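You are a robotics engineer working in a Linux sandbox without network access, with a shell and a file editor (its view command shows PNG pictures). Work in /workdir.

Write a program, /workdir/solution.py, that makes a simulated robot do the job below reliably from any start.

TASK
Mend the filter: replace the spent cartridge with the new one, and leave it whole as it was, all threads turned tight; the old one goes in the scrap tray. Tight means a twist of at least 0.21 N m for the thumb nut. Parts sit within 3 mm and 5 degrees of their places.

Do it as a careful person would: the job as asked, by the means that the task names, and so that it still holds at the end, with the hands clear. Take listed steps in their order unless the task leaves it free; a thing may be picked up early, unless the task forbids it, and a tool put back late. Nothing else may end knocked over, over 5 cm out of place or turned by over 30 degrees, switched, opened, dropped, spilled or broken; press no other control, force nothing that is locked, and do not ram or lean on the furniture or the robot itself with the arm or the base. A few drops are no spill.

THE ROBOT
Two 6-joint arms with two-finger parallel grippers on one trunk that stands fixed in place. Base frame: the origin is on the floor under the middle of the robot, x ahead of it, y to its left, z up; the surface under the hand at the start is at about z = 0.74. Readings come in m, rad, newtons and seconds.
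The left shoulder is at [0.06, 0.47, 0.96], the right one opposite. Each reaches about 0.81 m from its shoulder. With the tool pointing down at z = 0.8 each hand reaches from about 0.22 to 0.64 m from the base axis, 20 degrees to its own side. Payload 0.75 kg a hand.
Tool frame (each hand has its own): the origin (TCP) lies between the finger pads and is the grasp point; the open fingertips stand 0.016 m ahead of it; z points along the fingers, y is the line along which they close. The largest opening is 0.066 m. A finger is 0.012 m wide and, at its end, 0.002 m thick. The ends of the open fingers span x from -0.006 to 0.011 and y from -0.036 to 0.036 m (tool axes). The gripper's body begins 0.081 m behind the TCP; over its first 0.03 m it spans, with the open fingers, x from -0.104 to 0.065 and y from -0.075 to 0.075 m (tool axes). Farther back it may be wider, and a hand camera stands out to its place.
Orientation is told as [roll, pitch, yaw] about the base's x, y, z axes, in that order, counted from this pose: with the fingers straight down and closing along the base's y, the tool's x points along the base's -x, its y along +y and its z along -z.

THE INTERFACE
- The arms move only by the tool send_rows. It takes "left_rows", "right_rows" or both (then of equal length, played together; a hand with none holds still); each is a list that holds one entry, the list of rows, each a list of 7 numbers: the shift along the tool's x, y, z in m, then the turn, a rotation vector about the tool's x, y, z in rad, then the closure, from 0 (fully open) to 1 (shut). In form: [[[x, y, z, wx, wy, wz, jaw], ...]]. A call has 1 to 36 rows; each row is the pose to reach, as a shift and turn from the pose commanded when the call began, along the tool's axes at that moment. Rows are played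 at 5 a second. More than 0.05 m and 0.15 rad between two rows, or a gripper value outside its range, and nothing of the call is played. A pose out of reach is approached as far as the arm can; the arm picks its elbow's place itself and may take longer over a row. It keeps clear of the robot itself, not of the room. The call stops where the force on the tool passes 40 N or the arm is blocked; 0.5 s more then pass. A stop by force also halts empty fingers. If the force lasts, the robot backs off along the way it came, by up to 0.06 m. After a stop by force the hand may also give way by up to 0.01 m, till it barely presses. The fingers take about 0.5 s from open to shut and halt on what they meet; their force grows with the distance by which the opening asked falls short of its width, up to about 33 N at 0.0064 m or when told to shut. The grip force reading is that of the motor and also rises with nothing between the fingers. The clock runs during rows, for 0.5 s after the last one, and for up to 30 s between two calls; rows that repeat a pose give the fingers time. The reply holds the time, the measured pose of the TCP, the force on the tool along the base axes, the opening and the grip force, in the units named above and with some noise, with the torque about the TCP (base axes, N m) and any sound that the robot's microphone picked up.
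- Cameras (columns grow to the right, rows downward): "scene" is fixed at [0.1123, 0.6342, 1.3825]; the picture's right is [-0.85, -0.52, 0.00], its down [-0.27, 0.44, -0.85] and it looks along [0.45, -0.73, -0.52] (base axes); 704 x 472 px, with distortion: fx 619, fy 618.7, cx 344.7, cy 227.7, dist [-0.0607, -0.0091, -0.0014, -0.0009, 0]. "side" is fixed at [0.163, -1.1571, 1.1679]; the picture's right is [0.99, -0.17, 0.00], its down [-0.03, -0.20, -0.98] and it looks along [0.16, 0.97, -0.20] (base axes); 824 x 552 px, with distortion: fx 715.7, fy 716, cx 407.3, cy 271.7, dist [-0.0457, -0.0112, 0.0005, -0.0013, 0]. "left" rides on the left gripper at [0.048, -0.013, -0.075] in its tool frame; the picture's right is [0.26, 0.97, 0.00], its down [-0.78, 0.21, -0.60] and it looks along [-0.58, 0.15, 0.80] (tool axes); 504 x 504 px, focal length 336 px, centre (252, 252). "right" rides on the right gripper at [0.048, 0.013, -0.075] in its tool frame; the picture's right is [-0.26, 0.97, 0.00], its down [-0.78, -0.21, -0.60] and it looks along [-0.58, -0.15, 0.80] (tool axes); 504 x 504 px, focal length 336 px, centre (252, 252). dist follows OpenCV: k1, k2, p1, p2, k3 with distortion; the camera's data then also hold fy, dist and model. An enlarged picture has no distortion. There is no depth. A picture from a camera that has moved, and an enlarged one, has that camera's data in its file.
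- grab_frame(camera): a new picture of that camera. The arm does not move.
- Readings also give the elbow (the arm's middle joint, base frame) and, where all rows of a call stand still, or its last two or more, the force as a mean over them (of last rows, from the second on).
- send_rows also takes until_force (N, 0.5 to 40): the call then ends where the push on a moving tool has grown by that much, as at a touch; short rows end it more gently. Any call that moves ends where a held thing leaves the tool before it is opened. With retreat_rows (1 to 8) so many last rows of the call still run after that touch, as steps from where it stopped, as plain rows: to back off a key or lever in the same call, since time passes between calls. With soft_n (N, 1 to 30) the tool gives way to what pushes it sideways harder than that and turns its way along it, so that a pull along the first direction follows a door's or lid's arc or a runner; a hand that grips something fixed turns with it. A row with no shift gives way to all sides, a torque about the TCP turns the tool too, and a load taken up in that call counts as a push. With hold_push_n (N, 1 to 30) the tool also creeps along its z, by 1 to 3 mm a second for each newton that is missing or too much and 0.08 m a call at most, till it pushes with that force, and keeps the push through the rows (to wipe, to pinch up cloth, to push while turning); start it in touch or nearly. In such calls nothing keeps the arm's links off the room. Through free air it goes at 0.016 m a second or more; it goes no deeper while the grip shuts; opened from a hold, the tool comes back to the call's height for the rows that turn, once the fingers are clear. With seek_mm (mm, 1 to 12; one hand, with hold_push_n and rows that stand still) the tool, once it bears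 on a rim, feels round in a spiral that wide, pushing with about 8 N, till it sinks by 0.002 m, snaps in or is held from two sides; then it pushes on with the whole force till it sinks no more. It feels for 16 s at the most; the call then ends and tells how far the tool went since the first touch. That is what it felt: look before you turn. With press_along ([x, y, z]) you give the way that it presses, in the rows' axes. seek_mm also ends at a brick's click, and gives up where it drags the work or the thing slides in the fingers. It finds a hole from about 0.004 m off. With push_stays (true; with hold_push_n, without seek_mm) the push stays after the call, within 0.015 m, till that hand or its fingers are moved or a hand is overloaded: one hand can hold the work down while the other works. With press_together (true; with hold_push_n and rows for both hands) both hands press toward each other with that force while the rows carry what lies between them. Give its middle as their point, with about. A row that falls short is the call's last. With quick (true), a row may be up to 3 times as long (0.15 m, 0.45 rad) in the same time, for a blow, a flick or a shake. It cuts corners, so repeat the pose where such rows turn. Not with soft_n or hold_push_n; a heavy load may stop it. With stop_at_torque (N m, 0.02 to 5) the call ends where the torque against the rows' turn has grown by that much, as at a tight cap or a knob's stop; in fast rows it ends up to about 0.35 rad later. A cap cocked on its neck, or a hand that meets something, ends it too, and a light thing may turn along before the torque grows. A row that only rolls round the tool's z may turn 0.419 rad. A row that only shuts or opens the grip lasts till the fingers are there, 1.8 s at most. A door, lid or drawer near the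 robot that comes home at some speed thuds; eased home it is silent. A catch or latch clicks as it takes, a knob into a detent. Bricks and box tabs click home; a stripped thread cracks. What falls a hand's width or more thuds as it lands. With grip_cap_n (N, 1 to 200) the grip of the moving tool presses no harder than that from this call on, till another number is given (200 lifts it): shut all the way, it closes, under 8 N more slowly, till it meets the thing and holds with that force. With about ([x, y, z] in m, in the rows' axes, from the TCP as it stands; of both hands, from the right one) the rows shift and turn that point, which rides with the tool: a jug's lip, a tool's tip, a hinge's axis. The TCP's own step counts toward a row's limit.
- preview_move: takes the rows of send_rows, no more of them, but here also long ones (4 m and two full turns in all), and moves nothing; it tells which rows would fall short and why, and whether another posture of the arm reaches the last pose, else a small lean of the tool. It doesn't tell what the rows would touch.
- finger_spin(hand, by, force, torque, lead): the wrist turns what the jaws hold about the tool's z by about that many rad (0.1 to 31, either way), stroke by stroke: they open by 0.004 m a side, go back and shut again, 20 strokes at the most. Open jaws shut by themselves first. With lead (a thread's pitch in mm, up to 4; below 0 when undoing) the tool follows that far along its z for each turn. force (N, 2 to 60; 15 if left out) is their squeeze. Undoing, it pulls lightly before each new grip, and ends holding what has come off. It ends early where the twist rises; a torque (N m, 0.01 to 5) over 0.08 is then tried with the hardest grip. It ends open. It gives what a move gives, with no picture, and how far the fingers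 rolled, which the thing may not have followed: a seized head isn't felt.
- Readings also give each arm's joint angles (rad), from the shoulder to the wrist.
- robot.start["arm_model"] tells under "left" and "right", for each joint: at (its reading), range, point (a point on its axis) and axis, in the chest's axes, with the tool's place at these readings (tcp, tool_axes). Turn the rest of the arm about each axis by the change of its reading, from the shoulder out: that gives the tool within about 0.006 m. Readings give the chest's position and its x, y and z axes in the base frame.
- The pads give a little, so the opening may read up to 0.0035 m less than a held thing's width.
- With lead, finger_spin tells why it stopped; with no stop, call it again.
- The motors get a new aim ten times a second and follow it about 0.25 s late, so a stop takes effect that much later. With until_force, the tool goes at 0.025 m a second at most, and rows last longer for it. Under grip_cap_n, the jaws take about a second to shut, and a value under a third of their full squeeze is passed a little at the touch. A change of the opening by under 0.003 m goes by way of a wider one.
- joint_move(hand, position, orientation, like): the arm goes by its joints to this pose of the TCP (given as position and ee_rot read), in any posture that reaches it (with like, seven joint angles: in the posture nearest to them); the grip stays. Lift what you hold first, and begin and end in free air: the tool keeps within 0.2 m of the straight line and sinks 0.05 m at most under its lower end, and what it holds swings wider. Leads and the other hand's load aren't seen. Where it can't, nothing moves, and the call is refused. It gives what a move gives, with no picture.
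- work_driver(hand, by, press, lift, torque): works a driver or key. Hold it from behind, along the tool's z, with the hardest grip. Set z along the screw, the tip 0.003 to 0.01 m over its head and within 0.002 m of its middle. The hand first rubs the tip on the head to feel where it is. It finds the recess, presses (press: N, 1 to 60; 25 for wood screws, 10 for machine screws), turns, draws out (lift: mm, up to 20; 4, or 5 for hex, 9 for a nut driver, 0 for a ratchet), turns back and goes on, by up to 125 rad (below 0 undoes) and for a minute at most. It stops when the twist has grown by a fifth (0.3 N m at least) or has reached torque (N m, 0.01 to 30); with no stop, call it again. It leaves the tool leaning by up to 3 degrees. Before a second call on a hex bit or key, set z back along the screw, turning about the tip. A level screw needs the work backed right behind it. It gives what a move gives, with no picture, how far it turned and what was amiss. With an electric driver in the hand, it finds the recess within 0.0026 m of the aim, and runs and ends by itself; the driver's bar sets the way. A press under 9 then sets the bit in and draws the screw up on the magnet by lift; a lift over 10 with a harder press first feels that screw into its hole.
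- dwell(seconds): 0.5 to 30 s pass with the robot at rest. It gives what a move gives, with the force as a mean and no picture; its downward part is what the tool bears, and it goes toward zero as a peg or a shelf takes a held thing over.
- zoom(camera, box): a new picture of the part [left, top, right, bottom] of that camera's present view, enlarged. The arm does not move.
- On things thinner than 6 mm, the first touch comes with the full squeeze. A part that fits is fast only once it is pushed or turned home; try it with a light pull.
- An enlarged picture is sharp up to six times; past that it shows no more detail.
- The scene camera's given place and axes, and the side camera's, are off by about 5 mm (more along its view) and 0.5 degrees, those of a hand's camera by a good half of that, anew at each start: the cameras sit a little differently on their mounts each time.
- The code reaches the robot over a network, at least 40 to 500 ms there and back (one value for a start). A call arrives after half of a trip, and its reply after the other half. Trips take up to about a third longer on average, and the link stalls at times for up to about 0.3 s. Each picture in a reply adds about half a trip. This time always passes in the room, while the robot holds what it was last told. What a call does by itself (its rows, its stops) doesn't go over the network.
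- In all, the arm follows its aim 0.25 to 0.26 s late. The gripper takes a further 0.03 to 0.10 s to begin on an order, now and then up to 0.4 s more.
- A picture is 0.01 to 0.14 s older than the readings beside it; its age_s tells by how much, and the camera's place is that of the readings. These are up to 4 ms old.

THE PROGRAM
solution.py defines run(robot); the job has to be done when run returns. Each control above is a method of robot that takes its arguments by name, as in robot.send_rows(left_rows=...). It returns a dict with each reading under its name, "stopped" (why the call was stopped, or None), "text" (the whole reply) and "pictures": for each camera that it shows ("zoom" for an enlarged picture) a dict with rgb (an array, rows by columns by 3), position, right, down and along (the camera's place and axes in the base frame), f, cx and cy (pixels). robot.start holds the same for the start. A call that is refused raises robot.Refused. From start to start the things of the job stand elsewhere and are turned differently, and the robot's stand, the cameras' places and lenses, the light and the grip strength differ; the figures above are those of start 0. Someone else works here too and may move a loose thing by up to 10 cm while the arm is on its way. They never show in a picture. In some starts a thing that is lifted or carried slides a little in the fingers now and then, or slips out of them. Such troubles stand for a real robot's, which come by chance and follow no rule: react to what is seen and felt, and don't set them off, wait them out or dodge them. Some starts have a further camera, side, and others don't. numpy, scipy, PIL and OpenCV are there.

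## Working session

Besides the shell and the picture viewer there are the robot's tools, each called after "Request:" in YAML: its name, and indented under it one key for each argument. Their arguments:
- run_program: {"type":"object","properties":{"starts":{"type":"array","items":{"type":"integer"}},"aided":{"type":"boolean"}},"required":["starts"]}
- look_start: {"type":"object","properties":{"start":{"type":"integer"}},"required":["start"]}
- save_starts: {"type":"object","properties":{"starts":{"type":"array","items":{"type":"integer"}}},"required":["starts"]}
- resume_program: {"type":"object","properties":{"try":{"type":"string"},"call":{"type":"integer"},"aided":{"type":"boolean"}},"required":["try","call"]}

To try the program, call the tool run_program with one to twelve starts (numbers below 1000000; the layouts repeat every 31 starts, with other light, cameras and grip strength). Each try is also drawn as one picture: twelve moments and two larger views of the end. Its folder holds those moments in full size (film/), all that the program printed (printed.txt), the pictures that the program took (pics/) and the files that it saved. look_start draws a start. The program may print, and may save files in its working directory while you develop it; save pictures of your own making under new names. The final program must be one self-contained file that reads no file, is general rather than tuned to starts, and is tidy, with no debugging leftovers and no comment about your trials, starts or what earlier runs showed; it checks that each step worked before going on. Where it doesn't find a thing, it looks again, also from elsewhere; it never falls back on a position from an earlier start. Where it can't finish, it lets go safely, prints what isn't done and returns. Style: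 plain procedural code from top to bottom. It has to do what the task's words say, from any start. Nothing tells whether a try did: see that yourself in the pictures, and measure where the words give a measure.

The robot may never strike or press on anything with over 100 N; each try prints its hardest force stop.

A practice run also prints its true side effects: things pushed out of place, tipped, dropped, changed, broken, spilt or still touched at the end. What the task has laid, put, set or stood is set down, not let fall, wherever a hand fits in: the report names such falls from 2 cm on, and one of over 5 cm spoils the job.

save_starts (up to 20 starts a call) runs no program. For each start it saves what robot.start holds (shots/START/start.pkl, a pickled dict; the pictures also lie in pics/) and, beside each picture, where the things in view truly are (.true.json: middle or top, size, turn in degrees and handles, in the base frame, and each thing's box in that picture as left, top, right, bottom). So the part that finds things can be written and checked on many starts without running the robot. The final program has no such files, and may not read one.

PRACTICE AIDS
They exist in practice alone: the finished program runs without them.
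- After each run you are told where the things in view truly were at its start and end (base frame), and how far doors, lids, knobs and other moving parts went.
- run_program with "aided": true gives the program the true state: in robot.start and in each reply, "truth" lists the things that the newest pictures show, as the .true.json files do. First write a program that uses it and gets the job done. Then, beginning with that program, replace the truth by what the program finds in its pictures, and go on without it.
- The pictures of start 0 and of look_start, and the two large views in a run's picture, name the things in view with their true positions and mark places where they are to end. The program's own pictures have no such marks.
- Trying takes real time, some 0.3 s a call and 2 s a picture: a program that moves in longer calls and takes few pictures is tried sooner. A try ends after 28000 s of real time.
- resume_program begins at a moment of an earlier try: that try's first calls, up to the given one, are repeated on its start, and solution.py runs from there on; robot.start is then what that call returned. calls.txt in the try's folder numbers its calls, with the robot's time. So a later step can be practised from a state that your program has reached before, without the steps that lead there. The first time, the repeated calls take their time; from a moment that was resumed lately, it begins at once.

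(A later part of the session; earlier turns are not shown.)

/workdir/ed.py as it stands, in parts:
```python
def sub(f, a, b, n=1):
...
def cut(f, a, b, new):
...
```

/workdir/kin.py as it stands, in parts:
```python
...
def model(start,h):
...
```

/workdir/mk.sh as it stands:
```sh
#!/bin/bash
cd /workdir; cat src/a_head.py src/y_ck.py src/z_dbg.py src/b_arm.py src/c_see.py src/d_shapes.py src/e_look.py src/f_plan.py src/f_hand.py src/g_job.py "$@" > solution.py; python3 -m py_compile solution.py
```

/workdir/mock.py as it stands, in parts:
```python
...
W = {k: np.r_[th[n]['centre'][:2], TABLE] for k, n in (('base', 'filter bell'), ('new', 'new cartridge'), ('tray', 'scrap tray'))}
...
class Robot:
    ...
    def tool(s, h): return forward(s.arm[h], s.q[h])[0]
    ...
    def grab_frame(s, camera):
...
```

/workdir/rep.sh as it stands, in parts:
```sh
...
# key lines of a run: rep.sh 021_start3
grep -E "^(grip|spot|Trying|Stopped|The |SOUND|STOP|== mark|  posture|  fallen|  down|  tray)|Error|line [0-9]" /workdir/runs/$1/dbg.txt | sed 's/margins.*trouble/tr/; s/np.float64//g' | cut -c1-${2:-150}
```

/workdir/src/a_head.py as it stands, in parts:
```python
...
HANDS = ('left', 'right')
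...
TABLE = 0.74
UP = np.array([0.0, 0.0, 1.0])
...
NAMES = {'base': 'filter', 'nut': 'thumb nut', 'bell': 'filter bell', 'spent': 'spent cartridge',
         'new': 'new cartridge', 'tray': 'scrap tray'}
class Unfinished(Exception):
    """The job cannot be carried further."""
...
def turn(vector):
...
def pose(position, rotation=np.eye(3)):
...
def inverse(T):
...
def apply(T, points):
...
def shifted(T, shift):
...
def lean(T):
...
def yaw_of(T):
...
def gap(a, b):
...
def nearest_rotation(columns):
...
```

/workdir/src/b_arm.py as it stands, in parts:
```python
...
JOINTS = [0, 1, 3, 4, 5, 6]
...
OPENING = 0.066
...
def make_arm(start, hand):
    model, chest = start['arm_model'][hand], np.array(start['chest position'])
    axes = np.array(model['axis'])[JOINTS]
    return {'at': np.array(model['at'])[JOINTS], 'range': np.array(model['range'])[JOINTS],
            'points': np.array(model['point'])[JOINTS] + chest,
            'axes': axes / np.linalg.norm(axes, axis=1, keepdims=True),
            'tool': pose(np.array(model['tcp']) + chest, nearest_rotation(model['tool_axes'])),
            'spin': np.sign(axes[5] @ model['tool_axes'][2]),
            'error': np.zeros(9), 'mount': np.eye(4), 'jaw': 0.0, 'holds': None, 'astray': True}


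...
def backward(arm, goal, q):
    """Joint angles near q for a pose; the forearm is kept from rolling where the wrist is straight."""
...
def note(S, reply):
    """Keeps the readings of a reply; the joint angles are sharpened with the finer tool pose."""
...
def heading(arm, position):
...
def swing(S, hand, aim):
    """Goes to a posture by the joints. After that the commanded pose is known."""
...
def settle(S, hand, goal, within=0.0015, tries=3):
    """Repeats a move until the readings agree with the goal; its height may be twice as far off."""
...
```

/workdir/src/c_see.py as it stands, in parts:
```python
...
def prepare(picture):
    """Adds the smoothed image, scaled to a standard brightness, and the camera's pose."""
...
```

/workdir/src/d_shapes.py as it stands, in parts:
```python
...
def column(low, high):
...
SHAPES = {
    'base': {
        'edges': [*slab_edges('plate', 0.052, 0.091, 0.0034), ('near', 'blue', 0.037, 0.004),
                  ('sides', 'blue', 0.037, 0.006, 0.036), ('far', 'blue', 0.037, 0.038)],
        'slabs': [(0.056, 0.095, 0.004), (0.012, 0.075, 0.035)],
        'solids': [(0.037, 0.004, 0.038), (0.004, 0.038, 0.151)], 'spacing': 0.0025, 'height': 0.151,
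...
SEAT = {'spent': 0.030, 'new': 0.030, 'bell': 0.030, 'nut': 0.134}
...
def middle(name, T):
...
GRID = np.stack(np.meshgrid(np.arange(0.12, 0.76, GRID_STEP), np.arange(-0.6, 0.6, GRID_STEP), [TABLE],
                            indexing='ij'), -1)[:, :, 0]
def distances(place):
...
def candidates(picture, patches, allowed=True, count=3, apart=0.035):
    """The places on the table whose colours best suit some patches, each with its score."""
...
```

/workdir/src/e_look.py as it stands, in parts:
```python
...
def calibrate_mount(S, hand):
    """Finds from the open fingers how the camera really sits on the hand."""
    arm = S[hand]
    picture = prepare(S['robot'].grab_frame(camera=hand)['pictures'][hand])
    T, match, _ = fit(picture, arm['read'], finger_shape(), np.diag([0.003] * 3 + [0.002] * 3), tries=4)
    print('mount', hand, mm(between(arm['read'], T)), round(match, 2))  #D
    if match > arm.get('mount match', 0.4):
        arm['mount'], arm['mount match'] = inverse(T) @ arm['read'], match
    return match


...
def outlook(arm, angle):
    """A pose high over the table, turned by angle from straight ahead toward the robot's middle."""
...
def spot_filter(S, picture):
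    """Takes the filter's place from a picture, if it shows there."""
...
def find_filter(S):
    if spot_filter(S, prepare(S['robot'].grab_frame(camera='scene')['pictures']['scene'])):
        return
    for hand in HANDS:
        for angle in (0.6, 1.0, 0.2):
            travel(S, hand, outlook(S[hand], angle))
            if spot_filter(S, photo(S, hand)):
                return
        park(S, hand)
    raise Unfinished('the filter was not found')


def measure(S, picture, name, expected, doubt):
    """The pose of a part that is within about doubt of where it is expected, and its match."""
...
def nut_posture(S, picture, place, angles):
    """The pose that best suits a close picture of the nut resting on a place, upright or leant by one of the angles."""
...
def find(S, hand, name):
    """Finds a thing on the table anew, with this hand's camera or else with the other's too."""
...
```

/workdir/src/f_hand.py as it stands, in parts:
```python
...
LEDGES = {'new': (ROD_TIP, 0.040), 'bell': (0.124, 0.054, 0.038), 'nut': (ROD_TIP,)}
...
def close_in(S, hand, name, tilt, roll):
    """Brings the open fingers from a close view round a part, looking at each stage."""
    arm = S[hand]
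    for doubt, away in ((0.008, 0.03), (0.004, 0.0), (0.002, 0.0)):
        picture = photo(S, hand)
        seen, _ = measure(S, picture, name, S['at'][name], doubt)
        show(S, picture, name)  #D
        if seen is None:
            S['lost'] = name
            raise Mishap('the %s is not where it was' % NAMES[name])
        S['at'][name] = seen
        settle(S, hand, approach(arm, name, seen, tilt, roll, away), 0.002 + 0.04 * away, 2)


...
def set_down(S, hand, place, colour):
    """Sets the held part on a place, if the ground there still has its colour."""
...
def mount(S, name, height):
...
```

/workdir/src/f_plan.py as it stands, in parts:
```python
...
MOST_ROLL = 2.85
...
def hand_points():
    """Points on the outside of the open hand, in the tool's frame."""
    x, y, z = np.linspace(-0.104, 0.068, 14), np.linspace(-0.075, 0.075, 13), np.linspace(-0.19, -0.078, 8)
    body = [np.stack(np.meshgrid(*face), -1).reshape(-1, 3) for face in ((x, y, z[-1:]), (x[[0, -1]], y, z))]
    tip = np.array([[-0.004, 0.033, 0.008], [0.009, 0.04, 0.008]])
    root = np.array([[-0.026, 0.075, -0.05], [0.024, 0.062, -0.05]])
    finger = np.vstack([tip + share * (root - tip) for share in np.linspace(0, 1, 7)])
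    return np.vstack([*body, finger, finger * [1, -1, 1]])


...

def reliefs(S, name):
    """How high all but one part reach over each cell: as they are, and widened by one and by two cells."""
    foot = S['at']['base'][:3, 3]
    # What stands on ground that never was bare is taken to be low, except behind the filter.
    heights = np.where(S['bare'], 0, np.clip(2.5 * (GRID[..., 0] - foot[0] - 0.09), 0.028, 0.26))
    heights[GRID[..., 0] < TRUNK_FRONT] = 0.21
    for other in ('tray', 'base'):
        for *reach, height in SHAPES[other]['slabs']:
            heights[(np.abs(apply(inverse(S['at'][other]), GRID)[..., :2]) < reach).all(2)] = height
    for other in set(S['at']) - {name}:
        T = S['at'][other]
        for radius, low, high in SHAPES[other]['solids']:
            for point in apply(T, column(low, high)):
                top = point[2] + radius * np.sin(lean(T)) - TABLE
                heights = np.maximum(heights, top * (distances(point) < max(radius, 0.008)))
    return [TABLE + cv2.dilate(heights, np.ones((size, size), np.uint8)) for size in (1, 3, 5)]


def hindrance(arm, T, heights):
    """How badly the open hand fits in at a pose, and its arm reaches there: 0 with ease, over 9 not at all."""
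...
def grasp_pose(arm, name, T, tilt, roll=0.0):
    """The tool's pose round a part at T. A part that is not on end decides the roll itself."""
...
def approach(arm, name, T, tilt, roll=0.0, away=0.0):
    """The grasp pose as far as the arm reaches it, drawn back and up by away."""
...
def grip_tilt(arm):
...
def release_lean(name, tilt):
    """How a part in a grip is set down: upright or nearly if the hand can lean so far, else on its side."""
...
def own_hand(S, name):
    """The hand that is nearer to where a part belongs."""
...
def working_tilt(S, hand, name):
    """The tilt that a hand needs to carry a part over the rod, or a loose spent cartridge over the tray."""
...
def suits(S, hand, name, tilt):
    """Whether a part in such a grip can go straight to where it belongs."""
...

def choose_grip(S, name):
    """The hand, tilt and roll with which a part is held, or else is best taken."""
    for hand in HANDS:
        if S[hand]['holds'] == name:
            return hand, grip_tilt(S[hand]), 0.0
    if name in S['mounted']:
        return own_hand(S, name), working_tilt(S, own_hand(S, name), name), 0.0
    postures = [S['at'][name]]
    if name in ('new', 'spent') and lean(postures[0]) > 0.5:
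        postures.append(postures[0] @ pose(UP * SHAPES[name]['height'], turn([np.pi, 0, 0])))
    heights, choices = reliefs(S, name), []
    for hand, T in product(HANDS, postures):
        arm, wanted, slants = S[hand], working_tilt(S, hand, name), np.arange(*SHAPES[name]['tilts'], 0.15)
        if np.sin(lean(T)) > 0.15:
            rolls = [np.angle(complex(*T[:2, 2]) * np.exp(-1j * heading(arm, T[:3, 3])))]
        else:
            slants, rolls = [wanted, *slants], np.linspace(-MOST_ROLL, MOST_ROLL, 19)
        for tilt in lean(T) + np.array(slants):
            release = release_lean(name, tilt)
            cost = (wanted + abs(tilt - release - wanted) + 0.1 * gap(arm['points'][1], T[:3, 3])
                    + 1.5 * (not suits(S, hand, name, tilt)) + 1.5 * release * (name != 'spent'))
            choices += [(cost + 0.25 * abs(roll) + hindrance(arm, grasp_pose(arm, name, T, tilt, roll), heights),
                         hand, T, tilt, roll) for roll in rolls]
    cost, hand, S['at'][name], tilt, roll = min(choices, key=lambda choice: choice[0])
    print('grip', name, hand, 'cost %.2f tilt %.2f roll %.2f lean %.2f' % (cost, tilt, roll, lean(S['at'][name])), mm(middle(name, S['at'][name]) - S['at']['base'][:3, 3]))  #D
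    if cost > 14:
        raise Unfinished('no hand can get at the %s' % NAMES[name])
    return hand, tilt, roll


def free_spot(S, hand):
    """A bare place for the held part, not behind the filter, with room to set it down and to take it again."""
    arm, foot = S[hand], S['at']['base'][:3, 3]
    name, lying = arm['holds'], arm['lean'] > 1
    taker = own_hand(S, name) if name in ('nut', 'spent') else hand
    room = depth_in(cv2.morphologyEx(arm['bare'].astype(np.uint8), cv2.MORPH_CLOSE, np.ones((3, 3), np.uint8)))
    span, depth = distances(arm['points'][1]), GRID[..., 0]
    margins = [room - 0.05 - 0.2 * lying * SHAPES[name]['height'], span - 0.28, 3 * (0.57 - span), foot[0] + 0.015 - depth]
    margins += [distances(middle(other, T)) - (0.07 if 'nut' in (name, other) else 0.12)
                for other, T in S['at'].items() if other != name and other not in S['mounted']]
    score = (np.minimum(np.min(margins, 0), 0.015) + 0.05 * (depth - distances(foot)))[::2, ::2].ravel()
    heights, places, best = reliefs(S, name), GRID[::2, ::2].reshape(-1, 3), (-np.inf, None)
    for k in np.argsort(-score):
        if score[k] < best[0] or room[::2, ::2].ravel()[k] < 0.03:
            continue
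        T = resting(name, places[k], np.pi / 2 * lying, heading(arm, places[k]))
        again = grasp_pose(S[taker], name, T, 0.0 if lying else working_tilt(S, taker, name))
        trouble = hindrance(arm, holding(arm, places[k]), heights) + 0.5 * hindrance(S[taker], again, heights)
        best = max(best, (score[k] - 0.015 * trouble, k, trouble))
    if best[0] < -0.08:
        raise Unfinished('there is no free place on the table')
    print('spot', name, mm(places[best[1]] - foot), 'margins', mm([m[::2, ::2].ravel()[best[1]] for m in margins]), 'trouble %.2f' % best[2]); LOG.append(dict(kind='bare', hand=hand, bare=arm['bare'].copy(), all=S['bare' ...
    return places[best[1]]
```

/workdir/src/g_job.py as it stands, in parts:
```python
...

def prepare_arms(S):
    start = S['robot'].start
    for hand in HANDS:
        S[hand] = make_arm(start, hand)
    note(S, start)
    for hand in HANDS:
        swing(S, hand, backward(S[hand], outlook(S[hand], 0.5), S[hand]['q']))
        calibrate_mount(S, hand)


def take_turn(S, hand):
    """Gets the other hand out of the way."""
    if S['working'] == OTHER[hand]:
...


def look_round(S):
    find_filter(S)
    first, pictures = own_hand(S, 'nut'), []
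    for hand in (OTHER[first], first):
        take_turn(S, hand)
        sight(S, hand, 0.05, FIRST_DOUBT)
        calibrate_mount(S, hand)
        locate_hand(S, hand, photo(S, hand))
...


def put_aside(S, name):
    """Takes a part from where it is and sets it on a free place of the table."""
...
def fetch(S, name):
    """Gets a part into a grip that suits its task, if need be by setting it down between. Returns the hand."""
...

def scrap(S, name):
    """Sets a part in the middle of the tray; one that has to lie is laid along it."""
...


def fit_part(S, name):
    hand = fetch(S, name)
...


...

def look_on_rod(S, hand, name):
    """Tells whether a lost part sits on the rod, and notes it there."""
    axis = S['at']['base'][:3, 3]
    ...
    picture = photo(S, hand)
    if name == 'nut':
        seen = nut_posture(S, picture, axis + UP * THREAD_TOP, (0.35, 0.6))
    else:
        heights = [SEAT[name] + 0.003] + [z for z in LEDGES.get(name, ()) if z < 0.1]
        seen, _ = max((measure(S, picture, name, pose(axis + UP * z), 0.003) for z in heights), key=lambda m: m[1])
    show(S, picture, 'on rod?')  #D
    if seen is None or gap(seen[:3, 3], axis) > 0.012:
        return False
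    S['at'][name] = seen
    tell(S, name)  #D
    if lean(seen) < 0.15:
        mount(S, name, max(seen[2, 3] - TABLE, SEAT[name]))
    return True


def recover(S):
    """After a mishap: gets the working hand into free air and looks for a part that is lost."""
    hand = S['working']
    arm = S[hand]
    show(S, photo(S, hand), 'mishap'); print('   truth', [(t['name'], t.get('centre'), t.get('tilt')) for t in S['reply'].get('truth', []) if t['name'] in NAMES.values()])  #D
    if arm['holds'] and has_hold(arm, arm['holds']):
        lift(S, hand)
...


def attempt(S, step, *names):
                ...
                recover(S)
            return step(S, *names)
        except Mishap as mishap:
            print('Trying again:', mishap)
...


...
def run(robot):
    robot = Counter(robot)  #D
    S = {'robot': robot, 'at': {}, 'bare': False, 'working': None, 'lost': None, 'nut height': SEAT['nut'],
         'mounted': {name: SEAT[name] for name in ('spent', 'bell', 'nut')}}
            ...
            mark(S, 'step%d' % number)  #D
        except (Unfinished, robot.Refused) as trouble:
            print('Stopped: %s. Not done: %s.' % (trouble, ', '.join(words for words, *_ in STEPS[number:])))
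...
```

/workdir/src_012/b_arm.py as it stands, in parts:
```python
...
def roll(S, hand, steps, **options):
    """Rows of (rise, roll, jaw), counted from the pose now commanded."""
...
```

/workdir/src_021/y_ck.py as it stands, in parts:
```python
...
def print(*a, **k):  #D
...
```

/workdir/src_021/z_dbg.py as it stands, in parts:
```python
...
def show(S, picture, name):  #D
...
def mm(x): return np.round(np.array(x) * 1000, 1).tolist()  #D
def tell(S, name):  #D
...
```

View /workdir/v/a.png

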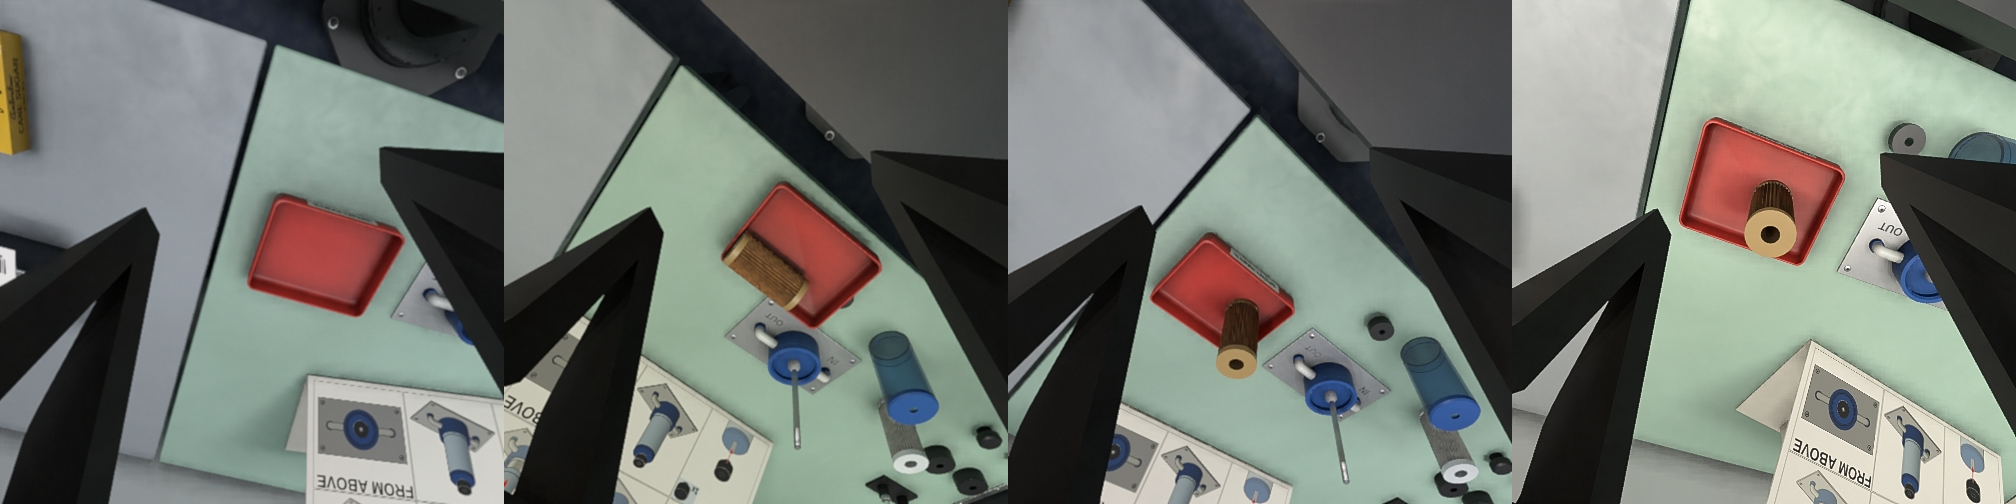

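```bash
cd /workdir; export OPENBLAS_NUM_THREADS=1; cat runs/021_start0/pics/005_scene.json; echo; head -8 runs/021_start0/calls.txt | cut -c1-120; grep -h "^filter" runs/021_start*/dbg.txt; python3 -c "
import pickle; s=pickle.load(open('shots/0/start.pkl','rb')); print({k:v for k,v in s['pictures']['scene'].items() if k!='rgb'})"
```

```text
{"position": [0.1123, 0.6342, 1.3825], "right": [-0.8525, -0.5227, 0.0], "down": [-0.2719, 0.4434, -0.8541], "along": [0.4465, -0.7281, -0.5201], "f": 619.0, "cx": 344.7, "cy": 227.7, "fy": 618.7, "dist": [-0.0607, -0.0091, -0.0014, -0.0009, 0], "model": "radial", "age_s": 0.092}
1 1.6 s joint_move
2 1.7 s grab_frame
3 3.3 s joint_move
4 3.4 s grab_frame
5 3.7 s grab_frame
6 6.0 s send_rows
7 6.1 s grab_frame
8 8.5 s send_rows
filter [435.2, 5.8, 736.5] 0.34 482
filter None 0 0
filter [447.3, 25.3, 737.8] 0.56 482
filter None 0 0
filter [451.5, 137.8, 731.6] 0.56 455
filter [432.7, 110.9, 736.9] 0.41 491
filter [395.6, -75.6, 741.7] 0.63 496
filter [383.6, -76.2, 745.3] 0.54 501
filter [492.8, 59.4, 739.4] 0.48 495
filter None 0 0
filter None 0 0
filter [446.9, -41.8, 743.5] 0.63 481
filter None 0 0
filter None 0 0
filter [435.5, -4.1, 747.7] 0.61 482
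filter None 0 0
filter [410.1, 104.9, 740.5] 0.59 279
filter None 0 0
filter [483.0, 75.6, 730.4] 0.61 420
filter [427.3, 68.2, 737.5] 0.46 481
filter None 0 0
filter None 0 0
filter [450.7, 25.0, 741.3] 0.62 483
{'position': array([0.1123, 0.6342, 1.3825]), 'right': array([-0.8525, -0.5227,  0.    ]), 'down': array([-0.2719,  0.4434, -0.8541]), 'along': array([ 0.4465, -0.7281, -0.5201]), 'f': 619.0, 'cx': 344.7, 'cy': 227.7, 'fy': 618.7, 'dist': array([-0.0607, -0.0091, -0.0014, -0.0009,  0.    ]), 'model': 'radial', 'age_s': 0.104}
```

```bash
cd /workdir; export OPENBLAS_NUM_THREADS=1; cat > t24.py <<'E'
from lib import *
import lib; lib.print=lambda *a,**k:None
import builtins
F={'A':(0.433,0.02),'B':(0.483,0.07),'C':(0.433,-0.03),'D':(0.383,-0.08),'E':(0.433,0.07),'F':(0.433,0.12)}
for s in range(31)[int(sys.argv[1])::2]:
    st=pickle.load(open('shots/%d/start.pkl'%s,'rb')); out=[]
    for cam in ('scene','side'):
        if cam not in st['pictures']: continue
        S={'at':{},'mounted':{n:SEAT[n] for n in ('spent','bell','nut')}}
        if spot_filter(S,prepare(st['pictures'][cam])):
            b=S['at']['base']; k=min(F,key=lambda k:gap(F[k],b[:3,3]))
            out.append('%s %s %s %.2f'%(cam[:2],k,np.round((b[:2,3]-F[k])*1e3).astype(int).tolist(),yaw_of(b)))
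        else: out.append(cam[:2]+' -')
    builtins.print(s,' '.join(out),end=' | ',flush=True)
E
(python3 t24.py 0 > o0.txt & python3 t24.py 1 > o1.txt; wait); cat o0.txt o1.txt | tr -d ','; python3 - <<'E'
import cv2,numpy as np
ims=[cv2.imread('/workdir/runs/021_start%d/pics/%s_scene.png'%(s,n)) for n in ('000','005') for s in (0,9,5)]
ims=[cv2.resize(i,(600,400)) for i in ims]
cv2.imwrite('/workdir/v/a.png',np.vstack([np.hstack(ims[:3]),np.hstack(ims[3:])]))
E
```

```text
0 sc A [0 -11] 0.01 si A [-1 -5] -0.00 | 2 sc E [-5 2] -0.00 si E [1 5] -0.01 | 4 sc B [-3 6] -0.00 si B [0 -2] -0.00 | 6 sc A [-7 10] 0.01 si A [7 -10] 0.00 | 8 sc E [-7 0] -0.01 si E [-8 -9] 0.01 | 10 sc F [-13 -8] 0.00 si F [-2 18] -0.01 | 12 sc A [1 -7] 0.01 si A [0 6] 0.03 | 14 sc A [1 -6] 0.01 si A [4 -3] -0.01 | 16 sc B [0 1] 0.00 si B [0 -4] 0.00 | 18 sc D [15 6] -0.01 si D [5 9] 0.01 | 20 sc E [-8 3] 0.00 si E [0 -2] -0.00 | 22 sc B [10 -10] 0.00 si B [15 -26] 0.01 | 24 sc D [0 3] 0.00 si D [2 6] -0.00 | 26 sc F [8 -19] -0.00 si E [0 -7] 0.00 | 28 sc A [4 -4] -0.00 si A [-4 -6] -0.01 | 30 sc B [-7 -14] -0.01 si B [7 3] 0.00 | 1 sc C [-2 7] 0.01 si C [-3 0] -0.01 | 3 sc A [-1 12] -0.00 si A [2 -1] -0.00 | 5 sc F [4 13] 0.00 si F [7 -3] 0.01 | 7 sc B [-5 17] 0.01 si B [4 1] -0.00 | 9 sc A [9 -7] -0.00 si A [1 1] -0.00 | 11 sc A [3 -9] 0.00 si A [-4 5] 0.01 | 13 sc F [-2 -6] -0.01 si F [3 -3] -0.01 | 15 sc A [1 12] 0.00 si C [-8 20] -0.02 | 17 sc B [4 -8] -0.00 si B [-3 -2] -0.00 | 19 sc D [-2 6] -0.01 si D [2 -1] 0.01 | 21 sc F [-2 2] -0.01 si F [-18 -4] 0.00 | 23 sc C [6 1] 0.00 si C [2 0] 0.00 | 25 sc A [-5 1] 0.00 si A [3 2] -0.00 | 27 sc A [-10 14] 0.00 si A [0 9] 0.00 | 29 sc C [3 -17] 0.00 si C [-5 6] 0.01 | 
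```

View /workdir/v/a.png

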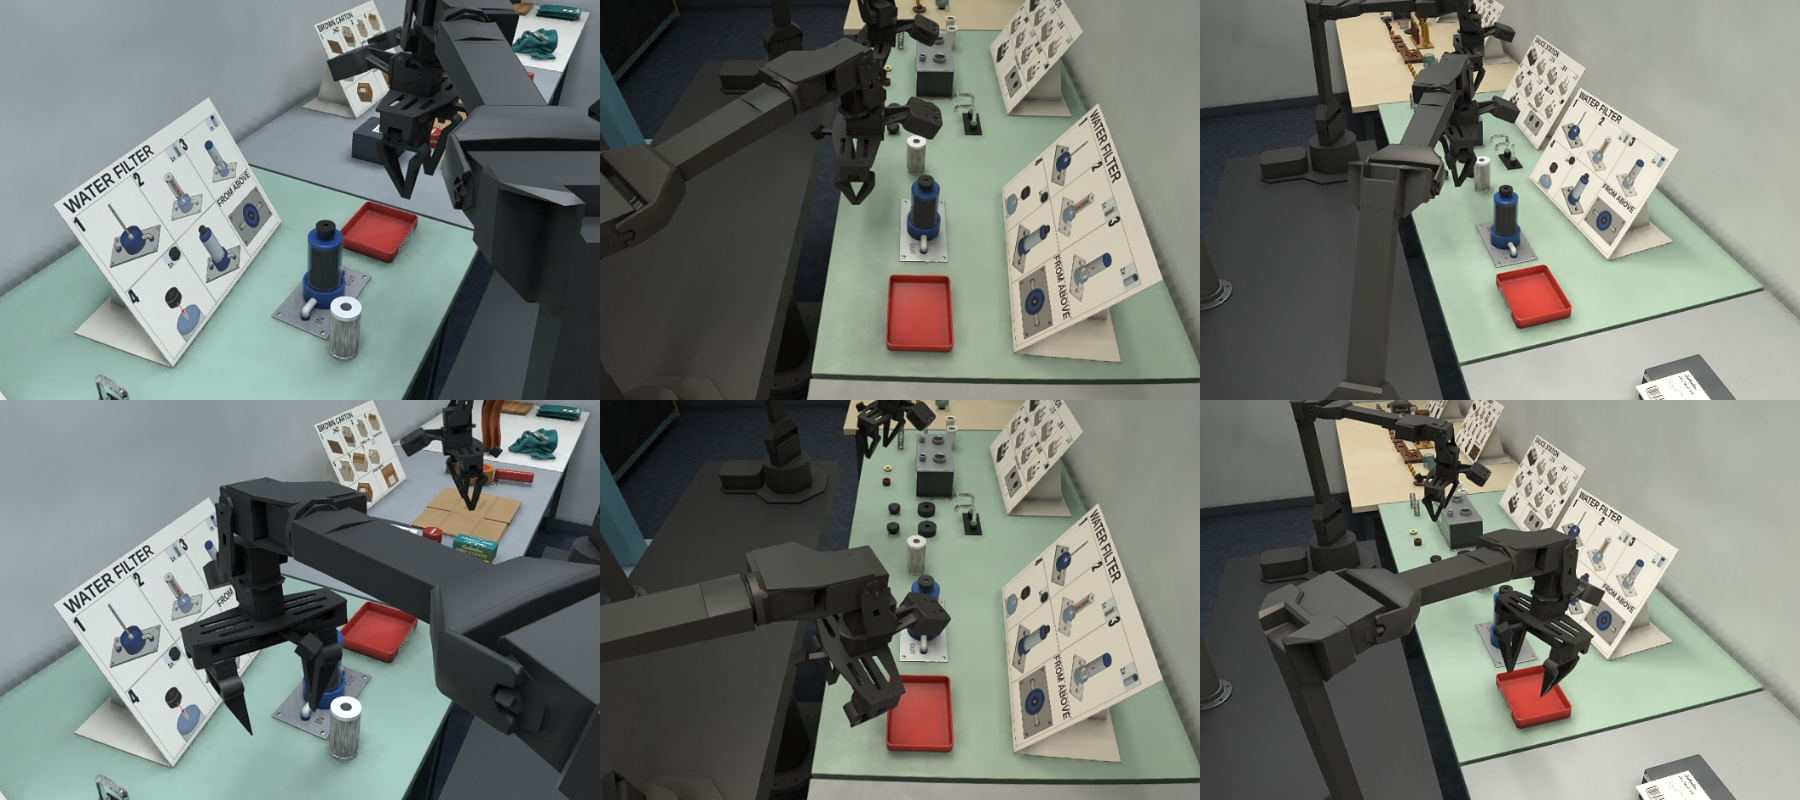

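```bash
cd /workdir; export OPENBLAS_NUM_THREADS=1; python3 - <<'E'
from ed import *
sub('e_look.py',"""    if spot_filter(S, prepare(S['robot'].grab_frame(camera='scene')['pictures']['scene'])):
        return
""","""    pictures = S['robot'].start['pictures']
    if any(spot_filter(S, prepare(pictures[camera])) for camera in ('scene', 'side') if camera in pictures):
        return
""")
# ---- grips
cut('f_plan.py','def choose_grip(S, name):','def free_spot','''def best_grip(S, name, *ignored):
    """The cheapest way to take a loose part: its cost, the hand, the part's pose, the tilt and the roll."""
    postures = [S['at'][name]]
    if name in ('new', 'spent') and lean(postures[0]) > 0.5:
        postures.append(postures[0] @ pose(UP * SHAPES[name]['height'], turn([np.pi, 0, 0])))
    heights, choices = reliefs(S, name, *ignored), []
    for hand, T in product(HANDS, postures):
        arm, wanted, slants = S[hand], working_tilt(S, hand, name), np.arange(*SHAPES[name]['tilts'], 0.15)
        if np.sin(lean(T)) > 0.15:
            rolls = [np.angle(complex(*T[:2, 2]) * np.exp(-1j * heading(arm, T[:3, 3])))]
        else:
            slants, rolls = [wanted, *slants], np.linspace(-MOST_ROLL, MOST_ROLL, 19)
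        for tilt in lean(T) + np.array(slants):
            release = release_lean(name, tilt)
            cost = (wanted + abs(tilt - release - wanted) + 0.1 * gap(arm['points'][1], T[:3, 3])
                    + 1.5 * (not suits(S, hand, name, tilt)) + 1.5 * release * (name != 'spent'))
            choices += [(cost + 0.25 * abs(roll) + hindrance(arm, grasp_pose(arm, name, T, tilt, roll), heights),
                         hand, T, tilt, roll) for roll in rolls]
    return min(choices, key=lambda choice: choice[0])


def choose_grip(S, name):
    """The hand, tilt and roll with which a part is held, or else is best taken."""
    for hand in HANDS:
        if S[hand]['holds'] == name:
            return hand, grip_tilt(S[hand]), 0.0
    if name in S['mounted']:
        return own_hand(S, name), working_tilt(S, own_hand(S, name), name), 0.0
    cost, hand, S['at'][name], tilt, roll = best_grip(S, name)
    print('grip', name, hand, 'cost %.2f tilt %.2f roll %.2f lean %.2f' % (cost, tilt, roll, lean(S['at'][name])), mm(middle(name, S['at'][name]) - S['at']['base'][:3, 3]))  #D
    if cost > 16:
        raise Unfinished('no hand can get at the %s' % NAMES[name])
    return hand, tilt, roll


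def side_step(S, name):
    """How far beside a lying part's middle the hand comes down, so that a finger parts it from what it has rolled against."""
    T = S['at'][name]
    across, pad = np.cross(UP, T[:3, 2]), apply(T, UP * SHAPES[name]['pad'])
    near = GRID[(reliefs(S, name)[0] > TABLE + 0.015) & (distances(pad) < 0.05)]
    side = np.sign(np.sum((pad - near) @ across)) * (name != 'nut' and lean(T) > 1)
    return side * across * (OPENING / 2 - SHAPES[name]['radius'] + 0.002)


''')
sub('f_plan.py','def reliefs(S, name):\n    """How high all but one part reach','def reliefs(S, *ignored):\n    """How high all but the ignored parts reach')
sub('f_plan.py',"for other in set(S['at']) - {name}:","for other in set(S['at']) - set(ignored):")
sub('f_plan.py',"    return np.vstack([*body, finger, finger * [1, -1, 1]])","    finger = np.vstack([finger, [0.002, 0.02, 0.008], [0.002, 0.027, 0.008]])\n    return np.vstack([*body, finger, finger * [1, -1, 1]])")
sub('f_plan.py','"""Points on the outside of the open hand, in the tool\'s frame."""','"""Points on the outside of the open hand and in the way of its closing fingers, in the tool\'s frame."""')
sub('f_hand.py',"""    arm = S[hand]
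    for doubt, away in ((0.008, 0.03), (0.004, 0.0), (0.002, 0.0)):""","""    arm, step = S[hand], side_step(S, name)
    print('  step', mm(step))  #D
    for doubt, away in ((0.008, 0.03), (0.004, 0.0), (0.002, 0.0)):""")
sub('f_hand.py',"settle(S, hand, approach(arm, name, seen, tilt, roll, away), 0.002 + 0.04 * away, 2)","settle(S, hand, approach(arm, name, shifted(seen, step), tilt, roll, away), 0.002 + 0.04 * away, 2)")
# ---- job
cut('g_job.py','def scrap(S, name):','def fit_part','''def make_room(S, name):
    """Sets aside any other part that is in a hand, or that keeps the hands from this one."""
    held = {S[hand]['holds'] for hand in HANDS}
    loose = set(SEAT) - set(S['mounted']) - held
    for other in sorted(held - {name, None}):
        put_aside(S, other)
    for other in sorted(loose - {name, 'spent'}):
        if name in loose and best_grip(S, name)[0] > max(6, best_grip(S, name, other)[0] + 3):
            put_aside(S, other)


def in_tray(S, name):
    """Whether a part rests with both its ends over the tray."""
    ends = apply(inverse(S['at']['tray']) @ S['at'][name], column(0, SHAPES[name]['height']))
    print('  tray', mm(ends[[0, -1]]))  #D
    return (np.abs(ends[:, :2]) < SHAPES['tray']['slabs'][0][:2]).all() and ends[:, 2].min() < 0.04


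def scrap(S, name):
    """Sets a part in the middle of the tray; one that has to lie is laid along it."""
    hand = own_hand(S, name)
    take_turn(S, hand)
    for _ in range(3):
        find(S, hand, 'tray')
        if not S[hand]['holds'] and in_tray(S, name):
            return
        arm, tray = S[fetch(S, name)], S['at']['tray']
        if arm['lean'] > 1:
            arm['roll'] = np.arctan(np.tan(yaw_of(tray) - heading(arm, tray[:3, 3])))
        set_down(S, hand, tray[:3, 3] + UP * 0.004, 'ruddy')
    raise Unfinished('the %s does not stay in the tray' % NAMES[name])


''')
cut('g_job.py',"    if name == 'nut':\n        seen = nut_posture(S, picture, axis","def recover",'''    if name == 'nut':
        patches = [(colour, points + UP * (SEAT[name] + 0.004)) for colour, points in SHAPES[name]['patches']]
        places = candidates(picture, patches, distances(axis) < 0.035, 1)
        print('  on top', places)  #D
        finds = [nut_posture(S, picture, place + UP * (SEAT[name] + 0.004), (0.35, 0.65, np.pi / 2, np.pi))
                 for place, score in places if score > 0.8]
        seen = finds[0] if finds else None
    else:
        heights = [SEAT[name] + 0.003] + [z for z in LEDGES.get(name, ()) if z < 0.1]
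        seen, _ = max((measure(S, picture, name, pose(axis + UP * z), 0.003) for z in heights), key=lambda m: m[1])
    show(S, picture, 'on rod?')  #D
    if seen is None or name != 'nut' and gap(seen[:3, 3], axis) > 0.012:
        return False
    S['at'][name] = seen
    tell(S, name)  #D
    if lean(seen) < 0.15 and gap(seen[:3, 3], axis) < 0.012:
        mount(S, name, max(seen[2, 3] - TABLE, SEAT[name]))
    return True


''')
sub('g_job.py','"""Tells whether a lost part sits on the rod, and notes it there."""','"""Tells whether a lost part sits on the filter, and notes it there."""')
sub('g_job.py','look_on_rod','look_on_filter',0)
sub('g_job.py',"""            return step(S, *names)
        except Mishap as mishap:""","""            for name in names:
                make_room(S, name)
            return step(S, *names)
        except (Mishap, S['robot'].Refused) as mishap:""")
sub('g_job.py',"except (Unfinished, robot.Refused) as trouble:","except Unfinished as trouble:")
E
./mk.sh; cat mock.py | head -120
```

```text
"""Control-flow smoke test: kinematic robot, vision stubbed."""
import sys, pickle, json, glob, os, numpy as np
start_no = sys.argv[1]; faults = sys.argv[2:]
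os.makedirs('/tmp/mock', exist_ok=True); os.chdir('/tmp/mock'); os.system('rm -f /tmp/mock/*')
G = {}; exec(open('/workdir/solution.py').read(), G); globals().update({k: v for k, v in G.items() if not k.startswith('__') and k != 'print'})
st = pickle.load(open(f'/workdir/shots/{start_no}/start.pkl', 'rb'))
th = {t['name']: t for f in glob.glob(f'/workdir/shots/{start_no}/pics/*.true.json') for t in json.load(open(f))['things']}
W = {k: np.r_[th[n]['centre'][:2], TABLE] for k, n in (('base', 'filter bell'), ('new', 'new cartridge'), ('tray', 'scrap tray'))}
for k in ('spent', 'bell', 'nut'): W[k] = W['base'] + UP * SEAT[k]
class Refused(Exception): pass
class Robot:
    Refused = Refused
    def __init__(s):
        s.start = st; s.t = 0; s.arm = {h: make_arm(st, h) for h in HANDS}; s.q = {h: s.arm[h]['at'].copy() for h in HANDS}
        s.cmd = {h: s.arm[h]['tool'] for h in HANDS}; s.w = {h: 0.066 for h in HANDS}; s.held = {h: None for h in HANDS}; s.turns = 0.0; s.tw = 0
        s.cam = {h: inverse(s.arm[h]['tool']) @ camera_pose(st['pictures'][h]) for h in HANDS}; s.n = 0; s.jaw = {h: 0 for h in HANDS}; s.aim = dict(s.q)
    def tool(s, h): return forward(s.arm[h], s.q[h])[0]
    def reply(s, stopped=None):
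        r = {'time': round(s.t, 1), 'stopped': stopped, 'text': '', 'pictures': {}}
        for h in HANDS:
            T = s.tool(h)
            r.update({h + '_joint angles': np.insert(s.q[h], 2, 0).tolist(), h + '_position': T[:3, 3].tolist(), h + '_ee_rot': Rotation.from_matrix(T[:3, :3] @ DOWN).as_euler('xyz').tolist(),
                      h + '_gripper_width': s.w[h], h + '_force': [0, 0, 0], h + '_torque': [0, 0, s.tw], h + '_finger_force': 20 * bool(s.held[h])})
        return r
    def go(s, h, T):
        s.aim[h] = backward(s.arm[h], T, s.aim[h]); old = s.q[h]; s.q[h] = s.aim[h] + sag(s.arm[h], s.aim[h]); s.cmd[h] = T
        assert abs(s.q[h][5]) < 3.05, 'q7 limit'
        if s.held[h]:
            k, g = s.held[h]
            if k == 'nut' and gap(W[k], W['base']) < 0.005 and W[k][2] < TABLE + 0.1425:
                s.turns += (s.q[h][5] - old[5]) * s.arm[h]['spin']; s.tw = 0.05 + max(0, s.turns) * 0.6
                if s.turns > -37.25: W[k] = W['base'] + UP * (0.134 - s.turns * 0.0002); s.held[h] = k, apply(inverse(s.tool(h)), W[k]); return
                s.turns = max(s.turns, -37.3)
            W[k] = apply(s.tool(h), g)
            if k == 'nut' and gap(W[k], W['base']) < 0.005: W[k][2] = max(W[k][2], TABLE + 0.1415)
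            if gap(W[k], W['base']) < 0.005: W[k][2] = max(W[k][2], TABLE + SEAT[k])
    def joint_move(s, hand, position, orientation, like):
        s.aim[hand] = np.array(like)[JOINTS]; s.go(hand, pose(position, Rotation.from_euler('xyz', orientation).as_matrix() @ DOWN)); s.t += 2; return s.reply()
    def send_rows(s, left_rows=None, right_rows=None, **o):
        json.dumps([left_rows, right_rows, o])
        h = 'left' if left_rows else 'right'; rows = np.array((left_rows or right_rows)[0]); assert 1 <= len(rows) <= 36 and rows.shape[1] == 7
        c0, last = s.cmd[h], np.eye(4); s.t += 0.7
        for row in rows:
            d = between(last, nudge(row[:6])); last = nudge(row[:6]); s.t += 0.2
            assert np.linalg.norm(d[:3]) <= 0.05 and np.linalg.norm(d[3:]) <= (0.419 if np.abs(d[:5]).max() < 1e-6 else 0.15), d
            s.go(h, c0 @ last)
            if row[6] != s.jaw[h] and row[6] > s.jaw[h] and abs(row[6]-(1-0.046/0.066))>1e-6:
                near = [k for k in ('nut', 'bell', 'spent', 'new') if np.linalg.norm(W[k] + UP * (SHAPES[k]['pad'] + 0.007) - s.tool(h)[:3, 3]) < 0.014]
                s.w[h] = 2 * SHAPES[near[0]]['radius'] - 0.002 if near else 0.066*(1-row[6])
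                if near: s.held[h] = near[0], apply(inverse(s.tool(h)), W[near[0]])
            elif row[6] != s.jaw[h]: s.held[h] = None; s.w[h] = 0.066 * (1 - row[6]); s.tw = 0
            s.jaw[h] = row[6]
            if s.held[h] and 'slip:' + s.held[h][0] in faults and W[s.held[h][0]][2] > TABLE + 0.16:
                k = s.held[h][0]; faults.remove('slip:' + k); s.held[h] = None; s.w[h] = 0.066*(1-row[6])
                W[k] = W['base'] + UP * (SEAT[k] if k != 'nut' else 0.1415) if gap(W[k], W['base']) < 0.02 else np.r_[W[k][:2] + 0.02, TABLE]
                return s.reply('the held thing left the tool')
            if s.tw > 0.17 and 'stop_at_torque' in o: return s.reply('torque')
        return s.reply()
    def grab_frame(s, camera):
        p = dict(st['pictures'][camera]); p['rgb'] = np.full_like(p['rgb'], (150, 200, 160))
        if camera in HANDS:
            T = s.tool(camera) @ s.cam[camera]; p.update(position=T[:3, 3], right=T[:3, 0], down=T[:3, 1], along=T[:3, 2])
        return {'pictures': {camera: p}}
def fit(picture, prior, shape, spread, covers=(), tries=3):
    for k in ('nut', 'bell', 'spent', 'new'):
        if shape.get('solids') is SHAPES[k]['solids'] and shape.get('colours') == SHAPES[k].get('colours'):
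            return (pose(W[k], prior[:3, :3]), 0.7, 300) if np.linalg.norm(W[k] - prior[:3, 3]) < 0.025 and lean(prior) < 0.3 else (prior, 0.1, 300)
    return (pose(W['base']) if 'patches' in shape else prior), 0.7, 300
G['fit'] = fit
G['candidates'] = lambda picture, patches, allowed=True, count=3, apart=0: [(W[k], 0.95) for k in W if SHAPES[k]['patches'] is patches and W[k][2] < TABLE + 0.02]
gi = G['ground_is']; G['ground_is'] = lambda *a: gi(*a) or True
G['show'] = lambda *a: None
r = Robot(); G['run'](r)
print('end t', round(r.t), {k: np.round((v - W['base']) * 1000).tolist() for k, v in W.items()})
```

```bash
cd /workdir; export OPENBLAS_NUM_THREADS=1; python3 - <<'E'
from ed import *
cut('g_job.py','def prepare_arms(S):','def take_turn','')
sub('g_job.py',"""def look_round(S):
    find_filter(S)
""",'''def look_round(S):
    """Finds the filter, corrects both arms' errors by it, and finds the tray and the new cartridge."""
    for hand in HANDS:
        swing(S, hand, backward(S[hand], outlook(S[hand], 0.5), S[hand]['q']))
        calibrate_mount(S, hand)
    find_filter(S)
''')
sub('g_job.py',"'working': None,","'working': 'left',")
sub('g_job.py',"    prepare_arms(S)\n","    S.update({hand: make_arm(robot.start, hand) for hand in HANDS})\n    note(S, robot.start)\n")
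sub('b_arm.py',"""    return {'at': np.array(model['at'])[JOINTS], 'range': np.array(model['range'])[JOINTS],
            'points': np.array(model['point'])[JOINTS] + chest,
            'axes': axes / np.linalg.norm(axes, axis=1, keepdims=True),
            'tool': pose(np.array(model['tcp']) + chest, nearest_rotation(model['tool_axes'])),
            'spin': np.sign(axes[5] @ model['tool_axes'][2]),
            'error'""","""    tool = pose(np.array(model['tcp']) + chest, nearest_rotation(model['tool_axes']))
    return {'at': np.array(model['at'])[JOINTS], 'points': np.array(model['point'])[JOINTS] + chest,
            'axes': axes / np.linalg.norm(axes, axis=1, keepdims=True), 'spin': np.sign(axes[5] @ tool[:3, 2]),
            'tool': tool, 'command': tool,
            'error'""")
s=open('mock.py').read()
s=s.replace("    return (pose(W['base']) if 'patches' in shape else prior), 0.7, 300","    if shape is SHAPES['tray']: return pose(W['tray'], turn(UP*np.pi/2)), 0.7, 300\n    return (pose(W['base']) if 'patches' in shape else prior), 0.7, 300")
s=s.replace("if SHAPES[k]['patches'] is patches and W[k][2] < TABLE + 0.02]","if SHAPES[k]['patches'] is patches and W[k][2] < TABLE + 0.02] + [(np.r_[W['nut'][:2], TABLE], 0.95)] * int(patches[0][0] == 'black' and patches[0][1][0, 2] > 0.1 and W['nut'][2] > TABLE + 0.1)")
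open('mock.py','w').write(s)
E
grep -n "range'" src/*.py; ./mk.sh; for a in "0" "4 slip:bell slip:nut" "18 slip:spent slip:new" "5"; do python3 mock.py $a 2>&1 | tail -6; grep -c swing /tmp/mock/dbg.txt; done
```

```text
The thumb nut was tightened with 0.35 N m.
end t 440 {'base': [0.0, 0.0, 0.0], 'new': [-0.0, 0.0, 30.0], 'tray': [-10.0, -215.0, 0.0], 'spent': [-10.0, -215.0, 2.0], 'bell': [-0.0, 0.0, 30.0], 'nut': [0.0, 0.0, 134.0]}
3
Trying again: the held thing left the tool
Trying again: the held thing left the tool
The thumb nut was tightened with 0.35 N m.
end t 497 {'base': [0.0, 0.0, 0.0], 'new': [-0.0, 0.0, 30.0], 'tray': [-10.0, -215.0, 0.0], 'spent': [-10.0, -215.0, 2.0], 'bell': [-0.0, 0.0, 30.0], 'nut': [0.0, 0.0, 134.0]}
12
Trying again: the held thing left the tool
Trying again: the held thing left the tool
The thumb nut was tightened with 0.34 N m.
end t 492 {'base': [0.0, 0.0, 0.0], 'new': [-0.0, -0.0, 30.0], 'tray': [-10.0, -215.0, 0.0], 'spent': [-10.0, -215.0, 2.0], 'bell': [-0.0, -0.0, 30.0], 'nut': [0.0, 0.0, 134.0]}
5
The thumb nut was tightened with 0.34 N m.
end t 444 {'base': [0.0, 0.0, 0.0], 'new': [-0.0, 0.0, 30.0], 'tray': [-10.0, -215.0, 0.0], 'spent': [-10.0, -215.0, 2.0], 'bell': [-0.0, 0.0, 30.0], 'nut': [0.0, 0.0, 134.0]}
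10
```

```bash
cd /workdir; export OPENBLAS_NUM_THREADS=1; for a in 5 4 0 18 23 2; do python3 mock.py $a >/dev/null 2>&1; echo "--- $a"; grep -E "swing|^grip|^spot|mark" /tmp/mock/dbg.txt | sed 's/margins.*trouble/tr/; s/\[[^]]*\] None//' | cut -c1-90 | tail -n +3 | grep -v "== mark step[016]"; done
```

```text
--- 5
spot nut [-3.0, 140.0, 0.0] tr 0.00
spot bell [-83.0, 110.0, 0.0] tr 0.00
== mark step2 call 103 t 167.3
  swing [ 0.8   0.26  1.93  0.    0.15 -0.  ]  199.4
  swing [ 0.8   0.39  1.98 -0.   -0.02 -0.  ]  201.4
  swing [ 0.8   0.42  1.98 -0.   -0.05 -0.  ]  203.4
  swing [ 0.8   0.47  1.98 -0.   -0.1  -0.  ]  205.4
  swing [ 0.8   0.43  2.   -0.   -0.08 -0.  ]  208.7
  swing [ 0.8   0.31  2.04  0.   -0.   -0.  ]  210.7
  swing [ 0.8   0.15  1.97  0.    0.23 -0.  ]  212.7
== mark step3 call 139 t 220.6
grip new left cost 0.19 tilt 0.15 roll -0.00 lean 0.00 [16.0, 263.0, 47.0]
== mark step4 call 163 t 258.9
grip bell left cost 0.19 tilt 0.15 roll -0.00 lean 0.00 [-83.1, 110.1, 49.9]
== mark step5 call 189 t 296.1
grip nut left cost 0.04 tilt 0.00 roll -0.00 lean 0.00 [-3.1, 140.1, 8.4]
== mark nut_on call 204 t 316.7
  swing [ 0.75  0.49  1.19 -0.    1.37 -0.  ]  437.5
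--- 4
spot nut [-13.0, 150.0, -0.0] tr 0.04
spot bell [-93.0, 100.0, -0.0] tr 0.00
== mark step2 call 103 t 169.1
  swing [ 0.67  0.27  1.87  0.    0.26 -0.  ]  201.8
  swing [ 0.67  0.4   1.92  0.    0.09 -0.  ]  203.8
  swing [ 0.67  0.43  1.92  0.    0.05 -0.  ]  205.8
  swing [ 0.67  0.47  1.93  0.    0.01 -0.  ]  207.8
  swing [ 0.67  0.43  1.94 -0.    0.03 -0.  ]  211.1
  swing [ 0.67  0.32  1.98 -0.    0.11 -0.  ]  213.1
  swing [ 0.67  0.22  1.93 -0.    0.26 -0.  ]  215.1
== mark step3 call 139 t 223.2
grip new left cost 0.25 tilt 0.21 roll -0.00 lean 0.00 [-5.0, 272.0, 47.0]
== mark step4 call 163 t 261.9
grip bell left cost 0.28 tilt 0.24 roll -0.00 lean 0.00 [-93.1, 100.1, 49.9]
== mark step5 call 189 t 299.1
grip nut left cost 0.05 tilt 0.00 roll -0.00 lean 0.00 [-13.1, 150.1, 8.4]
== mark nut_on call 204 t 320.1
  swing [ 0.76  0.65  0.93 -0.    1.29 -0.  ]  440.9
--- 0
spot nut [-3.0, 180.0, 0.0] tr 0.00
spot bell [-3.0, 270.0, 0.0] tr 0.00
== mark step2 call 103 t 170.1
== mark step3 call 134 t 215.2
grip new left cost 0.27 tilt 0.22 roll -0.00 lean 0.00 [-86.0, 93.0, 47.0]
== mark step4 call 158 t 251.3
grip bell left cost 0.29 tilt 0.25 roll -0.00 lean 0.00 [-3.1, 270.1, 49.9]
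== mark step5 call 184 t 290.9
grip nut left cost 0.05 tilt 0.00 roll -0.00 lean 0.00 [-3.1, 180.1, 8.4]
== mark nut_on call 199 t 312.3
  swing [ 0.88  0.65  0.93  0.    1.28 -0.  ]  433.1
--- 18
spot nut [-113.0, -100.0, 0.0] tr 0.00
spot bell [-3.0, -350.0, 0.0] tr 0.00
== mark step2 call 102 t 167.0
== mark step3 call 132 t 209.8
grip new right cost 0.21 tilt 0.15 roll -0.00 lean 0.00 [-102.0, 131.0, 47.0]
== mark step4 call 155 t 245.4
grip bell right cost 0.18 tilt 0.15 roll -0.00 lean 0.00 [-3.1, -350.0, 49.9]
== mark step5 call 181 t 286.4
grip nut right cost 0.04 tilt 0.00 roll -0.00 lean 0.00 [-113.1, -100.1, 8.4]
== mark nut_on call 196 t 307.0
  swing [ 0.88  0.47  1.22 -0.    1.36 -0.  ]  427.8
--- 23
spot nut [-113.0, 50.0, 0.0] tr 0.00
spot bell [-93.0, -100.0, 0.0] tr 0.00
== mark step2 call 102 t 167.0
== mark step3 call 132 t 209.6
grip new left cost 0.46 tilt 0.41 roll -0.00 lean 0.00 [21.0, 161.0, 47.0]
== mark step4 call 156 t 246.7
grip bell right cost 0.26 tilt 0.22 roll -0.00 lean 0.00 [-93.1, -100.1, 49.9]
== mark step5 call 183 t 289.2
grip nut right cost 0.06 tilt 0.00 roll -0.00 lean 0.00 [-113.1, 49.9, 8.3]
== mark nut_on call 198 t 309.6
  swing [ 0.87  0.64  0.94  0.    1.31 -0.  ]  430.4
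--- 2
spot nut [-3.0, 150.0, 0.0] tr 0.00
spot bell [-83.0, 120.0, 0.0] tr 0.00
== mark step2 call 103 t 168.5
  swing [ 0.73  0.32  1.97 -0.    0.27 -0.  ]  201.6
  swing [ 0.73  0.35  1.97 -0.    0.23 -0.  ]  203.6
  swing [ 0.73  0.4   1.98 -0.    0.18 -0.  ]  205.6
  swing [ 0.73  0.28  2.   -0.    0.27 -0.  ]  208.9
== mark step3 call 137 t 218.9
grip new left cost 0.20 tilt 0.15 roll -0.00 lean 0.00 [-130.0, -9.0, 47.0]
== mark step4 call 161 t 255.2
grip bell left cost 0.19 tilt 0.15 roll -0.00 lean 0.00 [-83.1, 120.1, 49.9]
== mark step5 call 187 t 292.6
grip nut left cost 0.04 tilt 0.00 roll -0.00 lean 0.00 [-3.1, 150.1, 8.4]
== mark nut_on call 202 t 313.4
  swing [ 0.82  0.64  0.93 -0.    1.48 -0.  ]  434.2
```

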